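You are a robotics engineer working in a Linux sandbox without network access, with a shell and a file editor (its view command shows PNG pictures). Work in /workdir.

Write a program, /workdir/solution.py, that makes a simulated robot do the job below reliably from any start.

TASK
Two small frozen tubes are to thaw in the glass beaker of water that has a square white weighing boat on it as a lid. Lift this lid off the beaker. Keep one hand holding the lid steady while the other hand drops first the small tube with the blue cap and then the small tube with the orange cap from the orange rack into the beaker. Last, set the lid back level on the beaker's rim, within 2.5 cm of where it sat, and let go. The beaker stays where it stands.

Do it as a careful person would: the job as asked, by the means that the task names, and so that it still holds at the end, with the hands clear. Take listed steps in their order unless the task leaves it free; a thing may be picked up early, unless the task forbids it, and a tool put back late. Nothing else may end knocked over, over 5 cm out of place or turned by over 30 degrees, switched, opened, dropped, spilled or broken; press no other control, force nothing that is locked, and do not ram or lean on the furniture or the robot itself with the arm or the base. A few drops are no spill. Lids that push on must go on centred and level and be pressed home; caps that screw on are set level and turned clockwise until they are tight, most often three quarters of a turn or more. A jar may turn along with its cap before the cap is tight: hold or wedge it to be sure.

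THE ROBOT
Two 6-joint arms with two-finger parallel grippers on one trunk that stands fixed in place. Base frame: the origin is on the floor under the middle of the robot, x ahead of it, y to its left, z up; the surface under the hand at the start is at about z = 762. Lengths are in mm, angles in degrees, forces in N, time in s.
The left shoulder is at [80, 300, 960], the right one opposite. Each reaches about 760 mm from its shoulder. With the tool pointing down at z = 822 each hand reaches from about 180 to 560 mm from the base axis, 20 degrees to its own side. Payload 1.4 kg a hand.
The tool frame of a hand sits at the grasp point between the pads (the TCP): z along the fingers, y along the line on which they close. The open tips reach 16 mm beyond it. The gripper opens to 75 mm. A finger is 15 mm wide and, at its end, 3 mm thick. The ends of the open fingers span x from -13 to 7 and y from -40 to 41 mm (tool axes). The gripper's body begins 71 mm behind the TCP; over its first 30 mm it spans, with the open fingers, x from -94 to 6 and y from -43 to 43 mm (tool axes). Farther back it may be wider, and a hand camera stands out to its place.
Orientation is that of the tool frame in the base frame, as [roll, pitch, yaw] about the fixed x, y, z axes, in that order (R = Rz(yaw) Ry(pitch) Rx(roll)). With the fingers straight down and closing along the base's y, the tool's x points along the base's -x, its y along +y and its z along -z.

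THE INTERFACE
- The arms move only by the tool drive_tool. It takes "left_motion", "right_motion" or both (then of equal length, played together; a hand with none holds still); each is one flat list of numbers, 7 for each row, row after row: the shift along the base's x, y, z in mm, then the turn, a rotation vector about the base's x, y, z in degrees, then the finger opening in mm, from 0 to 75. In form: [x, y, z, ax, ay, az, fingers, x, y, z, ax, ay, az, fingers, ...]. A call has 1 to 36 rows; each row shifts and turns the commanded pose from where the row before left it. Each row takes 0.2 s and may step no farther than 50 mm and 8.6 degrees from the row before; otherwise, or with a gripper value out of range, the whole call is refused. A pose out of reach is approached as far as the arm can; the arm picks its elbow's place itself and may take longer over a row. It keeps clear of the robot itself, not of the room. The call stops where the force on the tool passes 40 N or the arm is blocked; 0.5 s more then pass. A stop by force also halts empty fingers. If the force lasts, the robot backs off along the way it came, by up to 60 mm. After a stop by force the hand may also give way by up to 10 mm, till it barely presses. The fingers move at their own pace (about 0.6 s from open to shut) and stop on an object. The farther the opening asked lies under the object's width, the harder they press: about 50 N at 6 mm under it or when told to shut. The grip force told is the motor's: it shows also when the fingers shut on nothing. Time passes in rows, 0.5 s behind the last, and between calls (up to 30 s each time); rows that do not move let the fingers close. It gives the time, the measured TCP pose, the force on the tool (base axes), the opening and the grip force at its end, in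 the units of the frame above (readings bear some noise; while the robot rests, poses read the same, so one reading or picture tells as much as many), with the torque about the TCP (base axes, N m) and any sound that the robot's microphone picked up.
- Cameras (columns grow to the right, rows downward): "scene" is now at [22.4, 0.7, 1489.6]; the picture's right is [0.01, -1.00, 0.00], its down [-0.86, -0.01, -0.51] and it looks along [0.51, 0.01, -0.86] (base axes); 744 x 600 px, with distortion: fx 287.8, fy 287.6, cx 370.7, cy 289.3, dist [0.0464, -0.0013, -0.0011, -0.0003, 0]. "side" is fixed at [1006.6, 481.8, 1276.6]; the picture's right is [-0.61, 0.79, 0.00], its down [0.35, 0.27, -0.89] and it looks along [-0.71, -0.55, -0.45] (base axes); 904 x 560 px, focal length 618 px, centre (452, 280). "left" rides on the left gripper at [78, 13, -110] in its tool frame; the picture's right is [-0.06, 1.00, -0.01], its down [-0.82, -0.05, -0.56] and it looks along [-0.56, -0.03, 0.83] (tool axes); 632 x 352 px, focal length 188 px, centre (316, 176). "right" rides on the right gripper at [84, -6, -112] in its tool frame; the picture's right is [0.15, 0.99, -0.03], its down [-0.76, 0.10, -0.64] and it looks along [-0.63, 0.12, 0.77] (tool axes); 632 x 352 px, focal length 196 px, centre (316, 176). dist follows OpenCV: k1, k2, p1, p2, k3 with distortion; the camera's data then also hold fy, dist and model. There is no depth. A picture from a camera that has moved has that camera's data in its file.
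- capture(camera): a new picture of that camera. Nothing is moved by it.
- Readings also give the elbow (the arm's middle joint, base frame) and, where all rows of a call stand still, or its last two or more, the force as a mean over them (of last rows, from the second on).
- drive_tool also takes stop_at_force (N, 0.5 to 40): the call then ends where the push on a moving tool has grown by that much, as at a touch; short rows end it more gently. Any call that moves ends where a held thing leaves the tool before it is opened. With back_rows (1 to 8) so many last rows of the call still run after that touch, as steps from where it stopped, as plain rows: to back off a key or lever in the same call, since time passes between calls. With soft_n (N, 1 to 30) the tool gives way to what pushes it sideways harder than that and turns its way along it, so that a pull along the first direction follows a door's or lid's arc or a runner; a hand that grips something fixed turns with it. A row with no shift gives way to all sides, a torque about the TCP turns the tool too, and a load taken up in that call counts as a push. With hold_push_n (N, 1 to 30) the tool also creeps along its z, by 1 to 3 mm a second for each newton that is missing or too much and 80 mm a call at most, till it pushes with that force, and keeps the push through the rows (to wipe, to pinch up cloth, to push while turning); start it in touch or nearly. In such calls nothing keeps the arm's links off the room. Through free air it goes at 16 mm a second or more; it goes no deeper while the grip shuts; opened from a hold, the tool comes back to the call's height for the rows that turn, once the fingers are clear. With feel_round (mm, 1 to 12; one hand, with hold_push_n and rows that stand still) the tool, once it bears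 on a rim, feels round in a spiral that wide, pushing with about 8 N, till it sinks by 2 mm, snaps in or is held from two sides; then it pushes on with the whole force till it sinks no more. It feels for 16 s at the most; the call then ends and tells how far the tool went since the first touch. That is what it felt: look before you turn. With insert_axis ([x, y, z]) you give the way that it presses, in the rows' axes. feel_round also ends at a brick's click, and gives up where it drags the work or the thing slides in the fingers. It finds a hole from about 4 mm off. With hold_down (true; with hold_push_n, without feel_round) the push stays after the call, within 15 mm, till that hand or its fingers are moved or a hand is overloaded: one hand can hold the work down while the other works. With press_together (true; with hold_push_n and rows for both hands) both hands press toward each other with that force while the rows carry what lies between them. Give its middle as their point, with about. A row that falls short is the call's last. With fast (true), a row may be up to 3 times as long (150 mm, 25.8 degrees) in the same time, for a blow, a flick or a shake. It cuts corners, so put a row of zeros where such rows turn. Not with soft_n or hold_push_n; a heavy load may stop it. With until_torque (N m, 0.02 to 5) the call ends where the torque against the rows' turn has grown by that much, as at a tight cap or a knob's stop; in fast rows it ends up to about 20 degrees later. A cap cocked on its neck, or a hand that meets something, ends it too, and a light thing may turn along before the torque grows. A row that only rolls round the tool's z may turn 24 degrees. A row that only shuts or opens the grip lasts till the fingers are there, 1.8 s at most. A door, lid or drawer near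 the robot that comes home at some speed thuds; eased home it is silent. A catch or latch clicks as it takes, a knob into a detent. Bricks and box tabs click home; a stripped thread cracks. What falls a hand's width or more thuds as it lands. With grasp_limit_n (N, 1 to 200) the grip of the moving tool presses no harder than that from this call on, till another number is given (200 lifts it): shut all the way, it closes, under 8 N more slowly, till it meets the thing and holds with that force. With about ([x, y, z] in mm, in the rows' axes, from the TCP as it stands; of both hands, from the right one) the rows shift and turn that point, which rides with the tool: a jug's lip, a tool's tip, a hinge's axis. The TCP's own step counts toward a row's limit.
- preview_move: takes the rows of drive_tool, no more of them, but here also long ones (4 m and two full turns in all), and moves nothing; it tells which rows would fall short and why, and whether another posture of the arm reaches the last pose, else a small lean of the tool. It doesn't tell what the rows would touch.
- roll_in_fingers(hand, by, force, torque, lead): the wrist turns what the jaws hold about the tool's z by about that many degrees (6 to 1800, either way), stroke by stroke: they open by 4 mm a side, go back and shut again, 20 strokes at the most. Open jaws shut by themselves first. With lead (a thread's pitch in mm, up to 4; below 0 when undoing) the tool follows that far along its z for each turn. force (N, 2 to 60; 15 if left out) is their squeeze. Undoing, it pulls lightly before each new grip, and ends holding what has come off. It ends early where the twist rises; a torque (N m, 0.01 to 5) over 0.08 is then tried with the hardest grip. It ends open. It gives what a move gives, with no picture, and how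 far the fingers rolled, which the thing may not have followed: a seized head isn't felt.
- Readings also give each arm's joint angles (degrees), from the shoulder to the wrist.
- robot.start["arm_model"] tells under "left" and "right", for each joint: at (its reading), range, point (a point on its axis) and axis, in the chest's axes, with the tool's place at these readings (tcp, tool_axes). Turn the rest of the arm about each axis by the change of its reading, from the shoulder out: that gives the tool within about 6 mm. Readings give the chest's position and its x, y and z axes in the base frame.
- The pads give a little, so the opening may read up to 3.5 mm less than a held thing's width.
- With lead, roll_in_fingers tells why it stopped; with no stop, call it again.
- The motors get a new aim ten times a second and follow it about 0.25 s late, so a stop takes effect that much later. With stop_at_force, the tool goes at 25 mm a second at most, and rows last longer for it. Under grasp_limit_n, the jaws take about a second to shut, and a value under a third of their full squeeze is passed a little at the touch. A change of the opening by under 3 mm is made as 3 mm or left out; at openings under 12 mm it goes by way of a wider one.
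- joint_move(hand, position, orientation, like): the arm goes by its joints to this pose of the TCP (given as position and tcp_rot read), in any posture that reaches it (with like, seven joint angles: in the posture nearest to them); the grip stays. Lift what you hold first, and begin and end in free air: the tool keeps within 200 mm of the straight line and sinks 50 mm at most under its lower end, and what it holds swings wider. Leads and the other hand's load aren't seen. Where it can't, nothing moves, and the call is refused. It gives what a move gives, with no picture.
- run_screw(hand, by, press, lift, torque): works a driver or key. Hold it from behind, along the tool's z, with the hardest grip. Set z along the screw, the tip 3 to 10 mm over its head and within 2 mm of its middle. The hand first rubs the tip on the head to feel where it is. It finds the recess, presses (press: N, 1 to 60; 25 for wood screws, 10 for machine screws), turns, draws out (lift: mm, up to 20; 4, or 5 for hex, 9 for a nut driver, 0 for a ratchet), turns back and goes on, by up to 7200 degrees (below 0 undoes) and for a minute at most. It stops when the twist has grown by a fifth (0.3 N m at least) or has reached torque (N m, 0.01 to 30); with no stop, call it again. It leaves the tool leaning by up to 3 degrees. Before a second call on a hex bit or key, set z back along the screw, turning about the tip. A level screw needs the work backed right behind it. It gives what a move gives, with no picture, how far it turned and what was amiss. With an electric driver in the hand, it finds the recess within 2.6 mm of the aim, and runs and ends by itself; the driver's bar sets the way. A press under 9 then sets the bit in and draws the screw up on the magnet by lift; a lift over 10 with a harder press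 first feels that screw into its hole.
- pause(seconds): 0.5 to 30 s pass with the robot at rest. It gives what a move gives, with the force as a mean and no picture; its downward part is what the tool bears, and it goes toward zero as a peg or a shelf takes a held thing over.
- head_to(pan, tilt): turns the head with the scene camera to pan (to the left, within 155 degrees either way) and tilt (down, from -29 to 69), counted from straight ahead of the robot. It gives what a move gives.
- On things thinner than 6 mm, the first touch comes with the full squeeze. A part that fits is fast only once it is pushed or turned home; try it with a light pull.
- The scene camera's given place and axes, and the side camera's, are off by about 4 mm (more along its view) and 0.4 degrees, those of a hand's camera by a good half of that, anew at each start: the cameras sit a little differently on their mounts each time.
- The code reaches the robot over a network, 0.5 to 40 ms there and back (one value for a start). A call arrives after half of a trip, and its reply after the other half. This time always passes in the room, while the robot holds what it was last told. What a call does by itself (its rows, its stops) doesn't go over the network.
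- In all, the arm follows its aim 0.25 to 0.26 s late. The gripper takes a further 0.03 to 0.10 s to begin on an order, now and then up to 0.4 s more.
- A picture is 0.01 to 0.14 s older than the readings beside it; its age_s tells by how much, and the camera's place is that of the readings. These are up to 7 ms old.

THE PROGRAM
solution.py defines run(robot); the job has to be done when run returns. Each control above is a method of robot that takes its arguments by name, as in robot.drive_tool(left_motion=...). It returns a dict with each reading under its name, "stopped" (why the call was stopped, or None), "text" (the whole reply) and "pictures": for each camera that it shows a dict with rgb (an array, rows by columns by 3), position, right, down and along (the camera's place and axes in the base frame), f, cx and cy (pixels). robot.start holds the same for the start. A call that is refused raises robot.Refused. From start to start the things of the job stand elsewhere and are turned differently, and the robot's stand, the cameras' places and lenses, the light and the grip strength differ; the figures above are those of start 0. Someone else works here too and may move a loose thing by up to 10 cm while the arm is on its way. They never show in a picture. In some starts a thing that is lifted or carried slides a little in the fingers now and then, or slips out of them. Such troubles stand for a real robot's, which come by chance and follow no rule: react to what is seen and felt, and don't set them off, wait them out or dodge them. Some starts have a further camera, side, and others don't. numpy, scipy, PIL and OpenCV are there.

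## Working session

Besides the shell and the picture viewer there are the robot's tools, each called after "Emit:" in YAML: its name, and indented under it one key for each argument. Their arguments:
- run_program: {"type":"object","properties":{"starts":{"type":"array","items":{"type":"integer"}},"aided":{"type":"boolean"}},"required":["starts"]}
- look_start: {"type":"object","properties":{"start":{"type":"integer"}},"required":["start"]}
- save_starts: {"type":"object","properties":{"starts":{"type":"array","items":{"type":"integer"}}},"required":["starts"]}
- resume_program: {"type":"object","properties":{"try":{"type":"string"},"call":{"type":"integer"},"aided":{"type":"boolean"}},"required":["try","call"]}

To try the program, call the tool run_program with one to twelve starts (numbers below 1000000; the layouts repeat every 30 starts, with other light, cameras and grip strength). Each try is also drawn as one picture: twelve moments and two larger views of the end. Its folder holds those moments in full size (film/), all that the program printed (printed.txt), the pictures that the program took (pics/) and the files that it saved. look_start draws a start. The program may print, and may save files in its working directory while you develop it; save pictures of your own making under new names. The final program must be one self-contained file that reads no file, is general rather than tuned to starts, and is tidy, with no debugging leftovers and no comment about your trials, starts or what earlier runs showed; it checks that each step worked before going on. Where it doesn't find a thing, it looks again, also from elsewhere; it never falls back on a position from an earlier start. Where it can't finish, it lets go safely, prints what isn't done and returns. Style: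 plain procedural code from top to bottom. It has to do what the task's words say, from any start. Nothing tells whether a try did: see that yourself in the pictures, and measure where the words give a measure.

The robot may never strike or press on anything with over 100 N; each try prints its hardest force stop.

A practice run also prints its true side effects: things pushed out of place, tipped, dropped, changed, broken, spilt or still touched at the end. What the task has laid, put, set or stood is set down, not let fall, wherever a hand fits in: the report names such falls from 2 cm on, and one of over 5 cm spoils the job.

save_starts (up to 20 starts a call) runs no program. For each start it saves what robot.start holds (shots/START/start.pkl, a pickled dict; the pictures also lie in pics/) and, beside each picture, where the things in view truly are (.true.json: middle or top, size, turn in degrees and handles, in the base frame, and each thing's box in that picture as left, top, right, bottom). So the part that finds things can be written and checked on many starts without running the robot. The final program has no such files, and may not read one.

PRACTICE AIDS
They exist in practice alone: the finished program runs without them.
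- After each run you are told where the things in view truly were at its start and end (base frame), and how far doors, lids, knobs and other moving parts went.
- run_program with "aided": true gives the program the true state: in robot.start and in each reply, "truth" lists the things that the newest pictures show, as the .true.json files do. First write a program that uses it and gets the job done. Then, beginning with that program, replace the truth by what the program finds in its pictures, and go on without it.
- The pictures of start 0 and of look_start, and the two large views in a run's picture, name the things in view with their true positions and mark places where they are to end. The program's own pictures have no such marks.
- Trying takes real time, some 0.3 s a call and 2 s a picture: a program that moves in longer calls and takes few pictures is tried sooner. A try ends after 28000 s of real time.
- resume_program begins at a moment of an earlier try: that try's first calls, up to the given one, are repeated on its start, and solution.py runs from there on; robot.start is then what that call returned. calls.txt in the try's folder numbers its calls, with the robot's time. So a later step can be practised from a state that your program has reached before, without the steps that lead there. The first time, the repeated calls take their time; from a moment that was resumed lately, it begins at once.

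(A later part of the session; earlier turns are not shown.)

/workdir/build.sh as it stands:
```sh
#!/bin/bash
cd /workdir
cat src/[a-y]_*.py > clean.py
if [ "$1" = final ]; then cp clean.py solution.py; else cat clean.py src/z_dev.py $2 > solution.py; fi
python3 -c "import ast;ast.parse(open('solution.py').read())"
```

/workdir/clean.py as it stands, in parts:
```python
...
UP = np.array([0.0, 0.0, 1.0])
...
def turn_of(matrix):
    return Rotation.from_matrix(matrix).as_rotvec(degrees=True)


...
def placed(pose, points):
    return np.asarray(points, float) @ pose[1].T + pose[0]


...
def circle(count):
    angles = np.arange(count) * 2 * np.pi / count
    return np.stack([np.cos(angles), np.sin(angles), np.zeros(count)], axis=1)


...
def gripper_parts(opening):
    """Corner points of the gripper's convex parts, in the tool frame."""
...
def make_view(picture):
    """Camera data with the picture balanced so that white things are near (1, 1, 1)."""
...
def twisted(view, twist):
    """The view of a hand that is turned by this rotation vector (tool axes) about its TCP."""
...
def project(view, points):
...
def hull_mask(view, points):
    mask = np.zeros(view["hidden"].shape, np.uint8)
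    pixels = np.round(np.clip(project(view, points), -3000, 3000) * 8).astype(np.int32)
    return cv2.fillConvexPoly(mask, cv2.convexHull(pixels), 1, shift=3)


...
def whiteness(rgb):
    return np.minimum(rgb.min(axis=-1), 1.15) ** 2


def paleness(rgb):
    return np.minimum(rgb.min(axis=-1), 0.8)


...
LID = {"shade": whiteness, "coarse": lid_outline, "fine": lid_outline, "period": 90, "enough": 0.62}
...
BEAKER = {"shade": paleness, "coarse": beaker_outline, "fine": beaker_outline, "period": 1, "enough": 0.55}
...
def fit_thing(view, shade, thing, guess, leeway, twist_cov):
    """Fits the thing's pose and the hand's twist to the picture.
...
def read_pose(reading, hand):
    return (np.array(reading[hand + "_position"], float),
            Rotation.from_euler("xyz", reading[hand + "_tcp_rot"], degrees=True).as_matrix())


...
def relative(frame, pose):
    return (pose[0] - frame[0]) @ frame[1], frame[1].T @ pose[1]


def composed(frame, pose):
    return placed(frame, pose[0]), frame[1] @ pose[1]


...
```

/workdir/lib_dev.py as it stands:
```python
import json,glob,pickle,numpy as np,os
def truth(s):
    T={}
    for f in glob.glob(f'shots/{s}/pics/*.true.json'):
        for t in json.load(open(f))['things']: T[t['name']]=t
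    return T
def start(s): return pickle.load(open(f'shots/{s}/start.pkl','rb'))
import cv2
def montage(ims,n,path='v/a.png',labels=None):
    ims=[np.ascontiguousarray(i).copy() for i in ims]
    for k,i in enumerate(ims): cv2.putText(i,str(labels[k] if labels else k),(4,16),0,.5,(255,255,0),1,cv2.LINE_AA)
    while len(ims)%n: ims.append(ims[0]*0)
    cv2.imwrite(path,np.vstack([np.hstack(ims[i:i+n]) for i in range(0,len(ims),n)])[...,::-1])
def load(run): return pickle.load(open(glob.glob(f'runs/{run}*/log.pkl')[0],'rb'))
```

```bash
cd /workdir; cut -c1-200 runs/004_start9/dev.txt | sed -E 's/ +/ /g; s/ q \[[^]]*\]//; s/ F \[[^]]*\]//; s/ to \[[^]]*\]//'
cat > show.py <<'E'
from lib_dev import *
import sys
from clean import *
# usage: show.py run [calls...]
run=sys.argv[1]; L=load(run); F=pickle.load(open(glob.glob(f'runs/{run}*/fits.pkl')[0],'rb'))
want=[int(a) for a in sys.argv[2:]]; ims=[];lab=[]
lid=max([f for f in F if f[1]==['LID'] and f[0]==F[0][0]],key=lambda f:f[2])[4][0]
W,H=380,280
for i,(n,k,o) in enumerate(L):
    if n!='capture' or (want and i not in want): continue
    c=k['camera']; p=o['pictures'][c]; v=make_view(p)
    if c=='side': m=project(v,lid); K=1.3*np.linalg.norm(lid-v['position'])/p['f']
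    elif c=='scene': m=project(v,lid+[0,60,-60]); K=.6*900/p['f']
    else: m=np.array([310,105]); K=-1.35
    im=cv2.warpAffine(p['rgb'],np.array([[K,0,W/2-K*m[0]],[0,K,H/2-K*m[1]]]),(W,H),flags=cv2.INTER_CUBIC)
    for kind in set(str(f[1]) for f in F if f[0]==i):
        f=max([f for f in F if f[0]==i and str(f[1])==kind],key=lambda f:f[2])
        for u in (f[3]-m)*K+[W/2,H/2]: cv2.circle(im,(int(u[0]*8),int(u[1]*8)),5,(0,255,0),-1,cv2.LINE_AA,3)
    ims.append(im); lab.append(f'{i} {c}')
montage(ims,min(5,len(ims)),labels=lab)
E
python3 show.py 004
```

```text
[1] move right 3.0 err [-0.4 0.3 0.8] w 75.0 
[2] move left 5.9 err [-1. -0.2 -0.4] w 75.0 
[4] survey ['LID'] (array([ 538.7, -170.2, 872. ]), np.float64(10.9))
[5] survey ['RACK'] (array([540.4, 167.6, 788. ]), np.float64(107.0))
[6] move right 11.3 err [-0.8 -0.7 -0.3] w 75.0 
[7] fit ['LID'] 0.84 [ 535.4 -162.2 874.7] d [-9.3 -4. 2.7] rot [ 0.1 -0.1 -1.2] tw [ 1.4 3.2 -0.4]
[7] fit ['LID'] 0.19 [ 504.8 -160. 879.6] d [-9.9 4.2 7.6] rot [-0.1 -0.1 2.5] tw [-2.1 1.9 0.7]
[7] fit ['LID'] 0.35 [ 552. -155.5 878.9] d [-22.7 -3.4 6.9] rot [-0. 0. 6.7] tw [-0.8 0.3 0.6]
[7] fit ['LID'] 0.22 [ 545.1 -130.6 871. ] d [ 3.4 -2.4 -1. ] rot [-0.1 0. -5.7] tw [-1.9 -2.1 0.2]
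[7] measure right ['LID'] (array([ 535.4, -162.2, 874.7]), np.float64(13.8)) twist [ 1.4 3.2 -0.4]
[8] move right 14.7 err [-0.5 1.4 -2.8] w 35.9 
[9] fit ['LID'] 0.85 [ 539.4 -170.2 875.4] d [ 4. -8. 0.7] rot [ 0.1 -0.4 -0.3] tw [-0. 1.2 2.3]
[9] measure right ['LID'] (array([ 539.4, -170.2, 875.4]), np.float64(13.6)) twist [1.4 4.4 1.9]
[10] move right 16.8 err [-0.5 -0.7 -1.9] w 35.9 
[11] fit ['LID'] 0.99 [ 536.5 -169.4 875. ] d [-2.9 0.9 -0.5] rot [-0.1 -0.3 -0.3] tw [-0.1 0.3 0.4]
[11] measure right ['LID'] (array([ 536.5, -169.4, 875. ]), np.float64(13.3)) twist [1.3 4.7 2.3]
[12] move right 19.0 err [-0.6 -0.8 -4.8] w 35.9 
[13] move right 20.5 err [-0.5 -0.7 0.2] w 35.9 
[14] fit ['LID'] 0.84 [ 535.6 -168.4 874.5] d [-0.9 1. -0.5] rot [ 0.1 -0.2 0.2] tw [0.1 0.1 0.3]
[14] measure right ['LID'] (array([ 535.6, -168.4, 874.5]), np.float64(13.5)) twist [1.3 4.8 2.6]
[16] fingers right (0.0, 15.0) 2.3 11.7
[19] move right 25.8 err [-1.3 -0.9 1.1] w 2.3 
[22] move right 29.6 err [-0.4 0.6 -3.5] w 2.3 
[24] move left 33.3 err [0.9 1.1 1.2] w 75.0 
[25] fit ['RACK'] 0.89 [533.8 173. 786. ] d [ 2.4 5.4 -2. ] rot [-0.1 0. 1.4] tw [-1.7 0.2 0.6]
[25] fit ['RACK'] 0.7 [540.7 148.4 784.9] d [ 0.2 10.8 -3.1] rot [-0. -0. 1.6] tw [-1.1 0.3 0.5]
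[25] fit ['RACK'] 0.58 [526.9 196. 785.3] d [ 1.5 -1.6 -2.7] rot [-0. -0. 1.4] tw [-1.8 0.5 0.5]
[25] fit ['RACK'] 0.39 [510. 127.6 785.5] d [-3.4 4.9 -2.5] rot [-0.1 0. 1.5] tw [-1.6 0.1 0.4]
[25] measure left ['RACK'] (array([533.8, 173. , 786. ]), np.float64(106.4)) twist [-1.7 0.2 0.6]
[25] caps [([60, 24], [97, 96, 95]), ([12, 24], [19, 50, 91]), ([60, -24], [100, 62, 77]), ([-36, 24], [95, 45, 10]), ([12, -24], [61, 61, 62]), ([-36, -24], [14, 9, 7])]
[26] move left 36.0 err [-0.5 -0.9 -2.3] w 35.9 
[27] fit ['RACK'] 0.8 [533.3 172.9 784.5] d [-0.5 -0.1 -1.5] rot [ 0. -0.1 0.1] tw [ 0.1 0.2 -0. ]
[27] measure left ['RACK'] (array([533.3, 172.9, 784.5]), np.float64(106.4)) twist [-1.6 0.4 0.6]
[28] move left 38.2 err [-1.3 -0.5 -0.4] w 35.9 
[29] fit ['RACK'] 0.82 [532.9 172.9 784.8] d [-0.4 -0. 0.3] rot [-0. -0.1 0. ] tw [ 0. 0.2 -0. ]
[29] measure left ['RACK'] (array([532.9, 172.9, 784.8]), np.float64(106.5)) twist [-1.6 0.5 0.5]
[30] move left 40.4 err [-1.3 0.5 0.8] w 35.9 
[31] fit ['RACK'] 0.75 [532.8 173.5 784.5] d [-0.1 0.6 -0.3] rot [-0. -0.1 0. ] tw [0. 0.1 0. ]
[31] measure left ['RACK'] (array([532.8, 173.5, 784.5]), np.float64(106.5)) twist [-1.6 0.6 0.6]
[32] fingers left (0.0, 15.0) 11.3 15.5
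[34] move left 46.5 err [ 0.8 -0.1 -0.8] w 11.3 
[36] move left 50.8 err [ 2. 0.8 -1.3] w 11.3 
[37] fit ['BEAKER'] 0.79 [ 533. -167.3 854.3] d [-2.1 0.5 4.3] rot [-0.1 -0. -2.5] tw [-0.1 0.2 0. ]
[37] fit ['BEAKER'] 0.31 [ 520.7 -151.3 847.9] d [ 9.7 -1.6 -2.1] rot [-0. 0. 9.7] tw [-0. 0. 0.1]
[37] measure left ['BEAKER'] (array([ 533. , -167.3, 854.3]), np.float64(-0.5)) twist [-1.6 0.8 0.6]
[38] move left 53.1 err [ 2.1 -0.2 4. ] w 11.3 
[39] move left 56.2 err [ 1.6 -0.9 5.9] w 11.3 
[40] move left 57.7 err [-1.4 0.3 -1.5] w 11.3 
[43] fingers left (22.0,) 22.5 0.1
[44] move left 62.3 err [-0.9 0.8 -5. ] w 22.5 
[45] fingers left (75.0,) 74.8 0.2
[47] move left 67.8 err [0.9 0.4 1.9] w 74.8 
[48] fit ['RACK'] 0.91 [532.5 172.6 785.2] d [ 1.6 -0.4 -0.8] rot [0. 0. 1.5] tw [-0. -0.1 0. ]
[48] fit ['RACK'] 0.69 [539.6 149.3 784.4] d [-0.2 6.3 -1.6] rot [0. 0. 1.4] tw [ 0. -0. 0.]
[48] fit ['RACK'] 0.54 [518.7 218.6 785.4] d [-3.1 15.6 -0.5] rot [-0.1 0. 1.4] tw [-0.1 0. 0. ]
[48] fit ['RACK'] 0.15 [507. 155.6 785.5] d [ 0.2 0.6 -0.5] rot [-0. -0. -1.6] tw [ 0. 0.1 -0. ]
[48] measure left ['RACK'] (array([532.5, 172.6, 785.2]), np.float64(106.5)) twist [-1.6 0.7 0.6]
[48] caps [([60, 24], [98, 96, 95]), ([60, -24], [100, 60, 77]), ([-36, 24], [94, 44, 7]), ([12, -24], [59, 57, 58]), ([-36, -24], [13, 7, 5])]
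[49] move left 70.5 err [ 2.1 -1.7 0.8] w 35.7 
[50] fit ['RACK'] 0.82 [532.8 173.4 784.4] d [ 0.3 0.8 -0.7] rot [ 0.1 -0.1 0.2] tw [ 0.3 0. -0.1]
[50] measure left ['RACK'] (array([532.8, 173.4, 784.4]), np.float64(106.7)) twist [-1.4 0.7 0.5]
[51] move left 72.7 err [-0.8 -0. -0.9] w 35.7 
[52] fit ['RACK'] 0.8 [532.5 173.2 784.3] d [-0.2 -0.3 -0.1] rot [-0. -0.1 -0.1] tw [-0. 0.1 -0. ]
[52] measure left ['RACK'] (array([532.5, 173.2, 784.3]), np.float64(106.6)) twist [-1.4 0.9 0.5]
[53] move left 74.9 err [-0.9 0.3 -0.9] w 35.7 
[54] fit ['RACK'] 0.78 [532.7 173.3 784.4] d [0.1 0.1 0.1] rot [-0. -0.1 -0. ] tw [-0. 0.1 -0. ]
[54] measure left ['RACK'] (array([532.7, 173.3, 784.4]), np.float64(106.5)) twist [-1.4 1. 0.5]
[55] fingers left (0.0, 15.0) 11.5 16.8
[57] move left 81.0 err [-0.2 -0.4 -2. ] w 11.5 
[59] move left 85.1 err [-0.3 1.2 3. ] w 11.5 
[60] fit ['BEAKER'] 0.67 [ 525.2 -160.6 862.6] d [-8.5 7.5 13.4] rot [-0. -0.1 1.3] tw [ 0. 0.2 -0. ]
[60] fit ['BEAKER'] 0.33 [ 517.5 -151.3 847.4] d [ 7.8 -1.2 -1.7] rot [-0. 0. 7.6] tw [-0. 0. 0.]
[60] measure left ['BEAKER'] (array([ 525.2, -160.6, 862.6]), np.float64(0.3)) twist [-1.4 1.1 0.5]
[61] move left 87.4 err [-0.4 0.9 1.7] w 11.5 
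[62] move left 90.3 err [-0.1 0.3 -2. ] w 11.5 
[65] fingers left (22.0,) 21.6 0.1
[66] move left 95.1 err [-0.4 0.5 -2.4] w 21.6 
[67] fingers left (75.0,) 75.0 0.1
[69] move left 102.2 err [-1.5 -0.1 1.9] w 75.0 
[71] move right 106.0 err [0.8 0.5 0.8] w 2.3 
[73] move right 108.1 err [-1.5 0.5 -0.2] w 2.3 
[75] fingers right (36.0,) 36.3 0.0
[76] move right 112.0 err [1.2 0.1 2.3] w 36.3 
[77] fit ['LID'] 0.94 [ 535.5 -168.7 875.1] d [-0.1 -0.3 0.6] rot [-0.1 -0. -2.3] tw [-0.1 0. 0. ]
[77] fit ['LID'] 0.37 [ 529.7 -145.5 875.4] d [-6. -7.1 0.9] rot [-0. 0. 13.] tw [-0. -0.1 0. ]
[77] fit ['LID'] 0.31 [ 536.8 -201.6 876.4] d [ 1.1 -3.2 1.9] rot [ 0.1 -0. 15.4] tw [ 0.1 -0. 0. ]
[77] fit ['LID'] 0.34 [ 552.2 -165. 874.7] d [-13.4 3.4 0.2] rot [ 0. -0. 20.3] tw [0.1 0. 0.1]
[77] measure right ['LID'] (array([ 535.5, -168.7, 875.1]), np.float64(12.7)) twist [1.2 4.8 2.6]
[78] move right 116.0 err [-2.2 1. 0.7] w 36.3 
```

View /workdir/v/a.png

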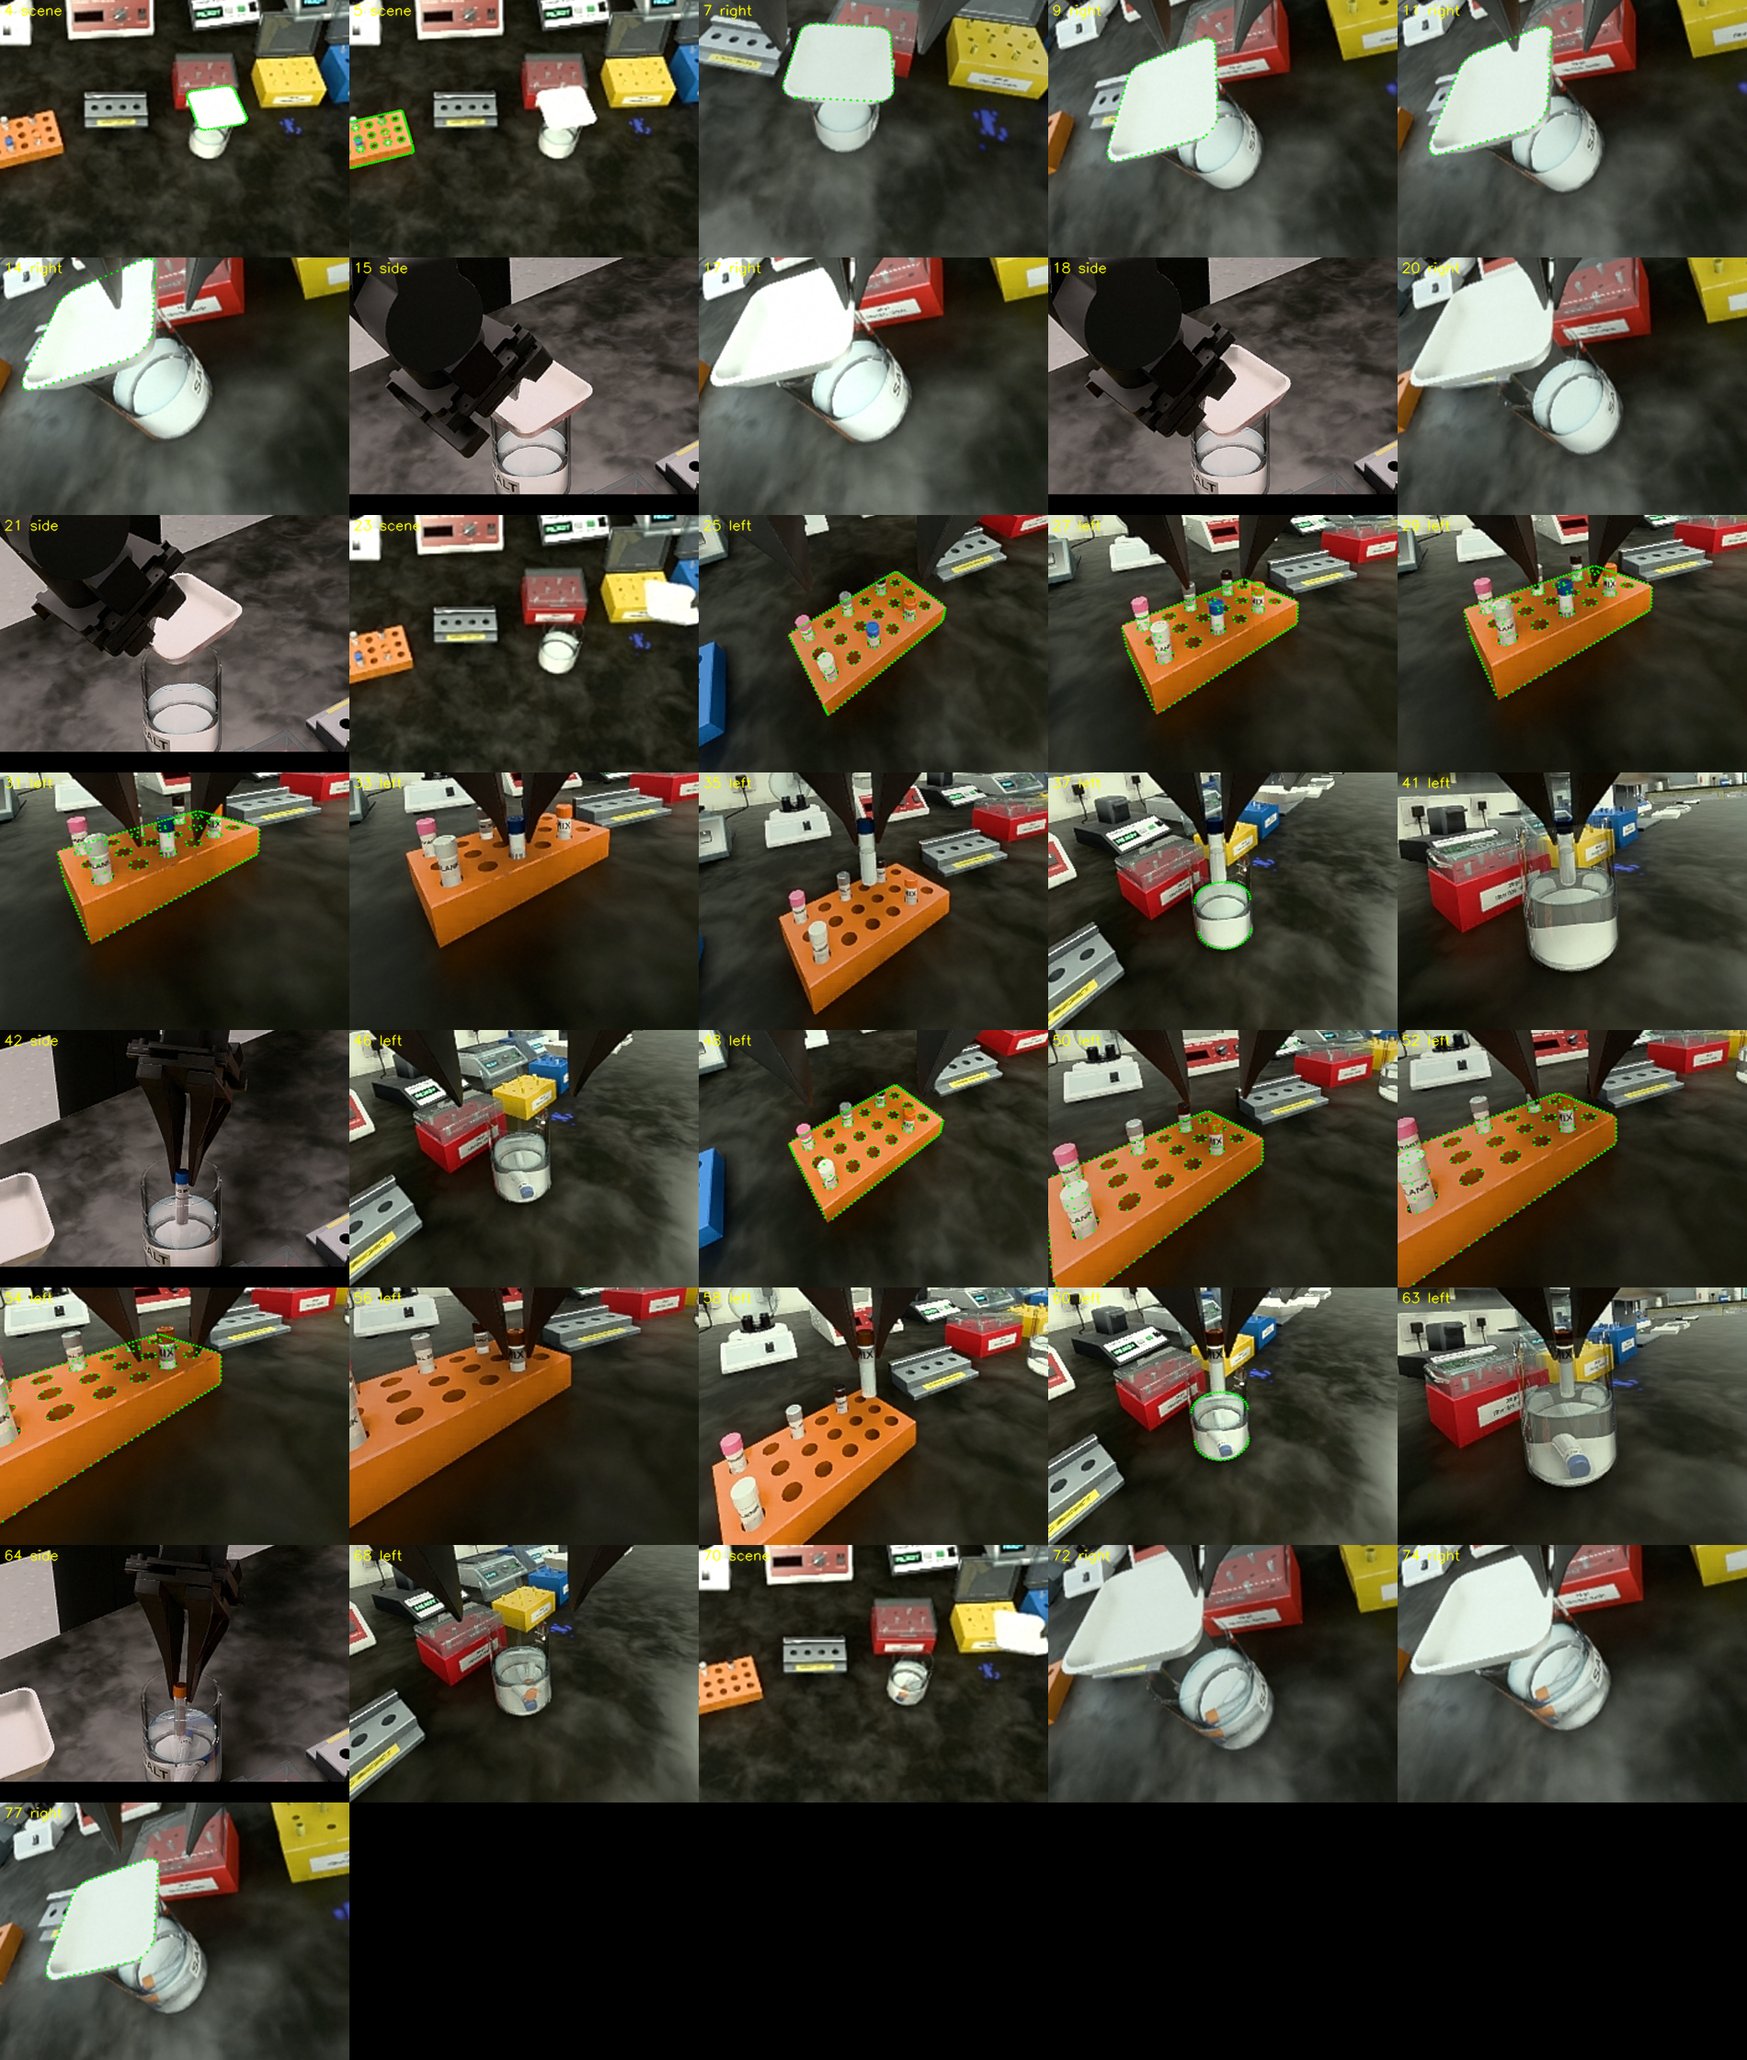

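```bash
cd /workdir; cat > an4.py <<'E'
from lib_dev import *
from clean import *
import sys
np.set_printoptions(precision=1,suppress=True,linewidth=200)
L=load('004'); F=pickle.load(open(glob.glob('runs/004*/fits.pkl')[0],'rb'))
def view_at(i,tw):
    h=L[i][1]['camera']; rd=[o for n,k,o in L[:i] if 't' in o][-1]; v=make_view(L[i][2]['pictures'][h]); v['tool']=read_pose(rd,h)
    for part in gripper_parts(rd[h+'_width']): v['hidden']|=hull_mask(v,placed(v['tool'],part))
    v['raw']=v['hidden'].copy(); v['w']=rd[h+'_width']
    v['hidden']=cv2.dilate(v['hidden'],np.ones((5,5))); return twisted(v,np.array(tw))
tw=[1.3,4.8,2.6]; v=view_at(14,tw); lid=[f for f in F if f[0]==14][0][4]; rel=relative(v['tool'],lid); bk=(lid[0]-20*UP,np.eye(3))
for i in (7,9,11,14,17,20,72,74,77):
    v=view_at(i,tw)
    g=composed(v['tool'],rel) if 14<=i<77 else lid
    f=fit_thing(v,whiteness(v['rgb']),LID,g,(5,5,5,8,8,8),1e-6*np.eye(3)); r=relative(v['tool'],f['pose'])
    b=fit_thing(v,paleness(v['rgb']),BEAKER,bk,(5,5,.1,.1,.1,.1),1e-6*np.eye(3))
    print(i,round(f['score'],2),f['pose'][0],turn_of(f['pose'][1]@lid[1].T),'in tool',r[0],turn_of(r[1]@rel[1].T),'beaker',b['pose'][0],round(b['score'],2))
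ims=[]
for i in (11,14,17,27,31,35,46,54):
    v=view_at(i,[0,0,0]); m=project(v,v['tool'][0]); K=-3.5 if v['w']<50 else -2.5
    im=cv2.warpAffine((np.clip(v['rgb'],0,1)**.6*255).astype(np.uint8),np.array([[K,0,190-K*m[0]],[0,K,170-K*m[1]]]),(380,280),flags=cv2.INTER_CUBIC)
    for part in gripper_parts(v['w']):
        u=(project(v,placed(v['tool'],part))-m)*K+[190,170]; cv2.polylines(im,[cv2.convexHull((u*8).astype(np.int32))],True,(0,255,0),1,cv2.LINE_AA,3)
    ims.append(im)
montage(ims,4)
E
python3 an4.py
```

```text
7 0.84 [ 534.5 -163.6  873.7] [ 0.5  1.7 -2.5] in tool [-26.5  10.5  68.6] [-27.9  -2.5   8.1] beaker [ 533.2 -163.   854.5] 0.39
9 0.95 [ 539.2 -170.2  875.8] [ 0.1  0.3 -0.5] in tool [10.2 26.3 56.9] [ 0.2 -2.  -1.4] beaker [ 539.7 -168.5  854.5] 0.6
11 1.0 [ 536.6 -169.3  875. ] [-0.2 -0.  -0.5] in tool [10.6 36.6 40.9] [ 0.3 -1.   0.2] beaker [ 536.9 -168.8  854.5] 0.65
14 0.84 [ 536.  -167.8  874.1] [ 0.3 -0.2  0.2] in tool [ 3.8 35.6 22.3] [-0.3 -0.1 -0.3] beaker [ 535.7 -168.7  854.5] 0.73
17 0.95 [ 534.9 -169.8  878.7] [ 6.   1.4 -0.6] in tool [ 5.3 35.8 17.6] [-5.9 -0.   2.1] beaker [ 535.4 -168.5  854.5] 0.67
20 0.86 [ 534.5 -169.9  909.5] [ 5.9  1.7 -0.3] in tool [ 4.5 36.2 18.4] [-5.9  0.4  1.9] beaker [ 536.  -168.2  854.5] 0.94
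72 0.86 [ 536.4 -168.9  908.8] [ 5.5  1.3 -0.3] in tool [ 4.9 35.6 18.5] [-5.3  0.4  1.8] beaker [ 532.1 -169.1  854.5] 0.48
74 0.99 [ 534.1 -169.5  878. ] [ 5.5  1.5 -0.6] in tool [ 5.  35.2 18.1] [-5.3 -0.   1.8] beaker [ 533.9 -170.4  854.5] 0.44
77 0.94 [ 535.5 -168.8  875.1] [-0.2  0.1 -0.8] in tool [18.6 34.1 66.4] [0.3 0.4 1.1] beaker [ 534.6 -170.4  854.5] 0.46
```

View /workdir/v/a.png

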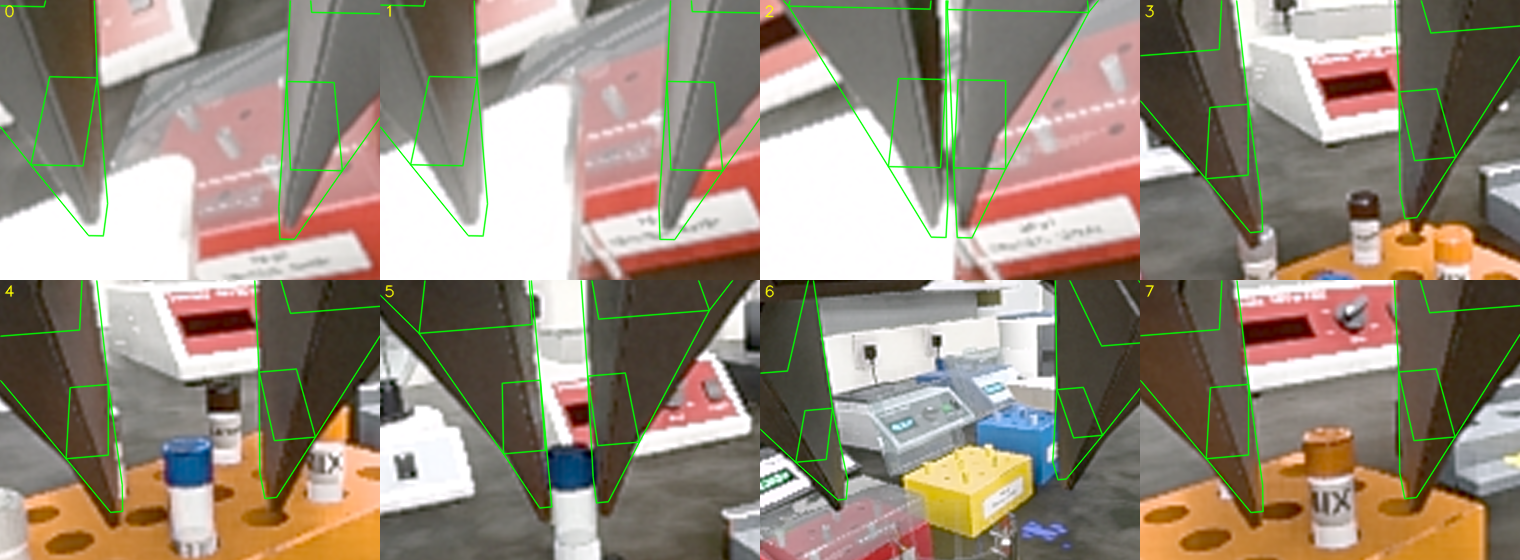

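```bash
cd /workdir; cat > tr.py <<'E'
from lib_dev import *
import sys
L=load(sys.argv[1]); last={}
for i,(n,k,o) in enumerate(L):
    for t in o.get('truth',[]):
        if t['name'] in ('weighing boat','salt beaker','reagent rack','frozen buffer tube','master mix tube'):
            s=([int(c) for c in t['centre']],t['yaw'],t['tilt'])
            if last.get(t['name'])!=s: print(i,t['name'][:8],*s,end=' | ')
            last[t['name']]=s
E
python3 tr.py 004
```

```text
0 weighing [537, -168, 857] 11.0 0 | 0 frozen b [512, 178, 780] 97.0 0 | 0 salt bea [537, -168, 802] 11.0 0 | 0 master m [526, 132, 780] -138.0 0 | 16 weighing [537, -167, 860] 11.0 6 | 19 weighing [536, -167, 891] 11.0 6 | 20 weighing [536, -167, 892] 11.0 6 | 22 weighing [554, -329, 886] -8.0 6 | 24 reagent  [539, 173, 770] -73.0 0 | 32 frozen b [512, 177, 780] 97.0 0 | 34 frozen b [498, 181, 855] 97.0 0 | 34 master m [525, 131, 780] -138.0 0 | 34 reagent  [538, 173, 770] -73.0 0 | 36 frozen b [491, -119, 888] 68.0 1 | 38 frozen b [538, -169, 889] 67.0 12 | 39 frozen b [538, -169, 829] 67.0 13 | 40 frozen b [536, -167, 821] 67.0 12 | 43 frozen b [538, -168, 766] 54.0 89 | 44 salt bea [537, -167, 802] 11.0 0 | 55 master m [525, 131, 780] -138.0 1 | 57 master m [511, 136, 853] -138.0 1 | 57 reagent  [537, 173, 770] -74.0 0 | 59 master m [487, -118, 893] -163.0 3 | 60 master m [486, -118, 892] -163.0 3 | 61 master m [535, -166, 888] -162.0 12 | 62 master m [535, -168, 822] -162.0 12 | 64 salt bea [536, -167, 802] 11.0 0 | 65 frozen b [535, -169, 766] 56.0 89 | 65 salt bea [535, -168, 802] 13.0 0 | 65 master m [530, -178, 772] -144.0 72 | 71 weighing [538, -167, 891] 11.0 5 | 73 weighing [535, -167, 860] 11.0 6 | 75 weighing [535, -166, 857] 11.0 0 | 
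```

```bash
cd /workdir; sed -i 's/^LID_SLOPE = .*/LID_SLOPE = 22.0/' src/a_geometry.py; ./build.sh
```

```text
(no output)
```

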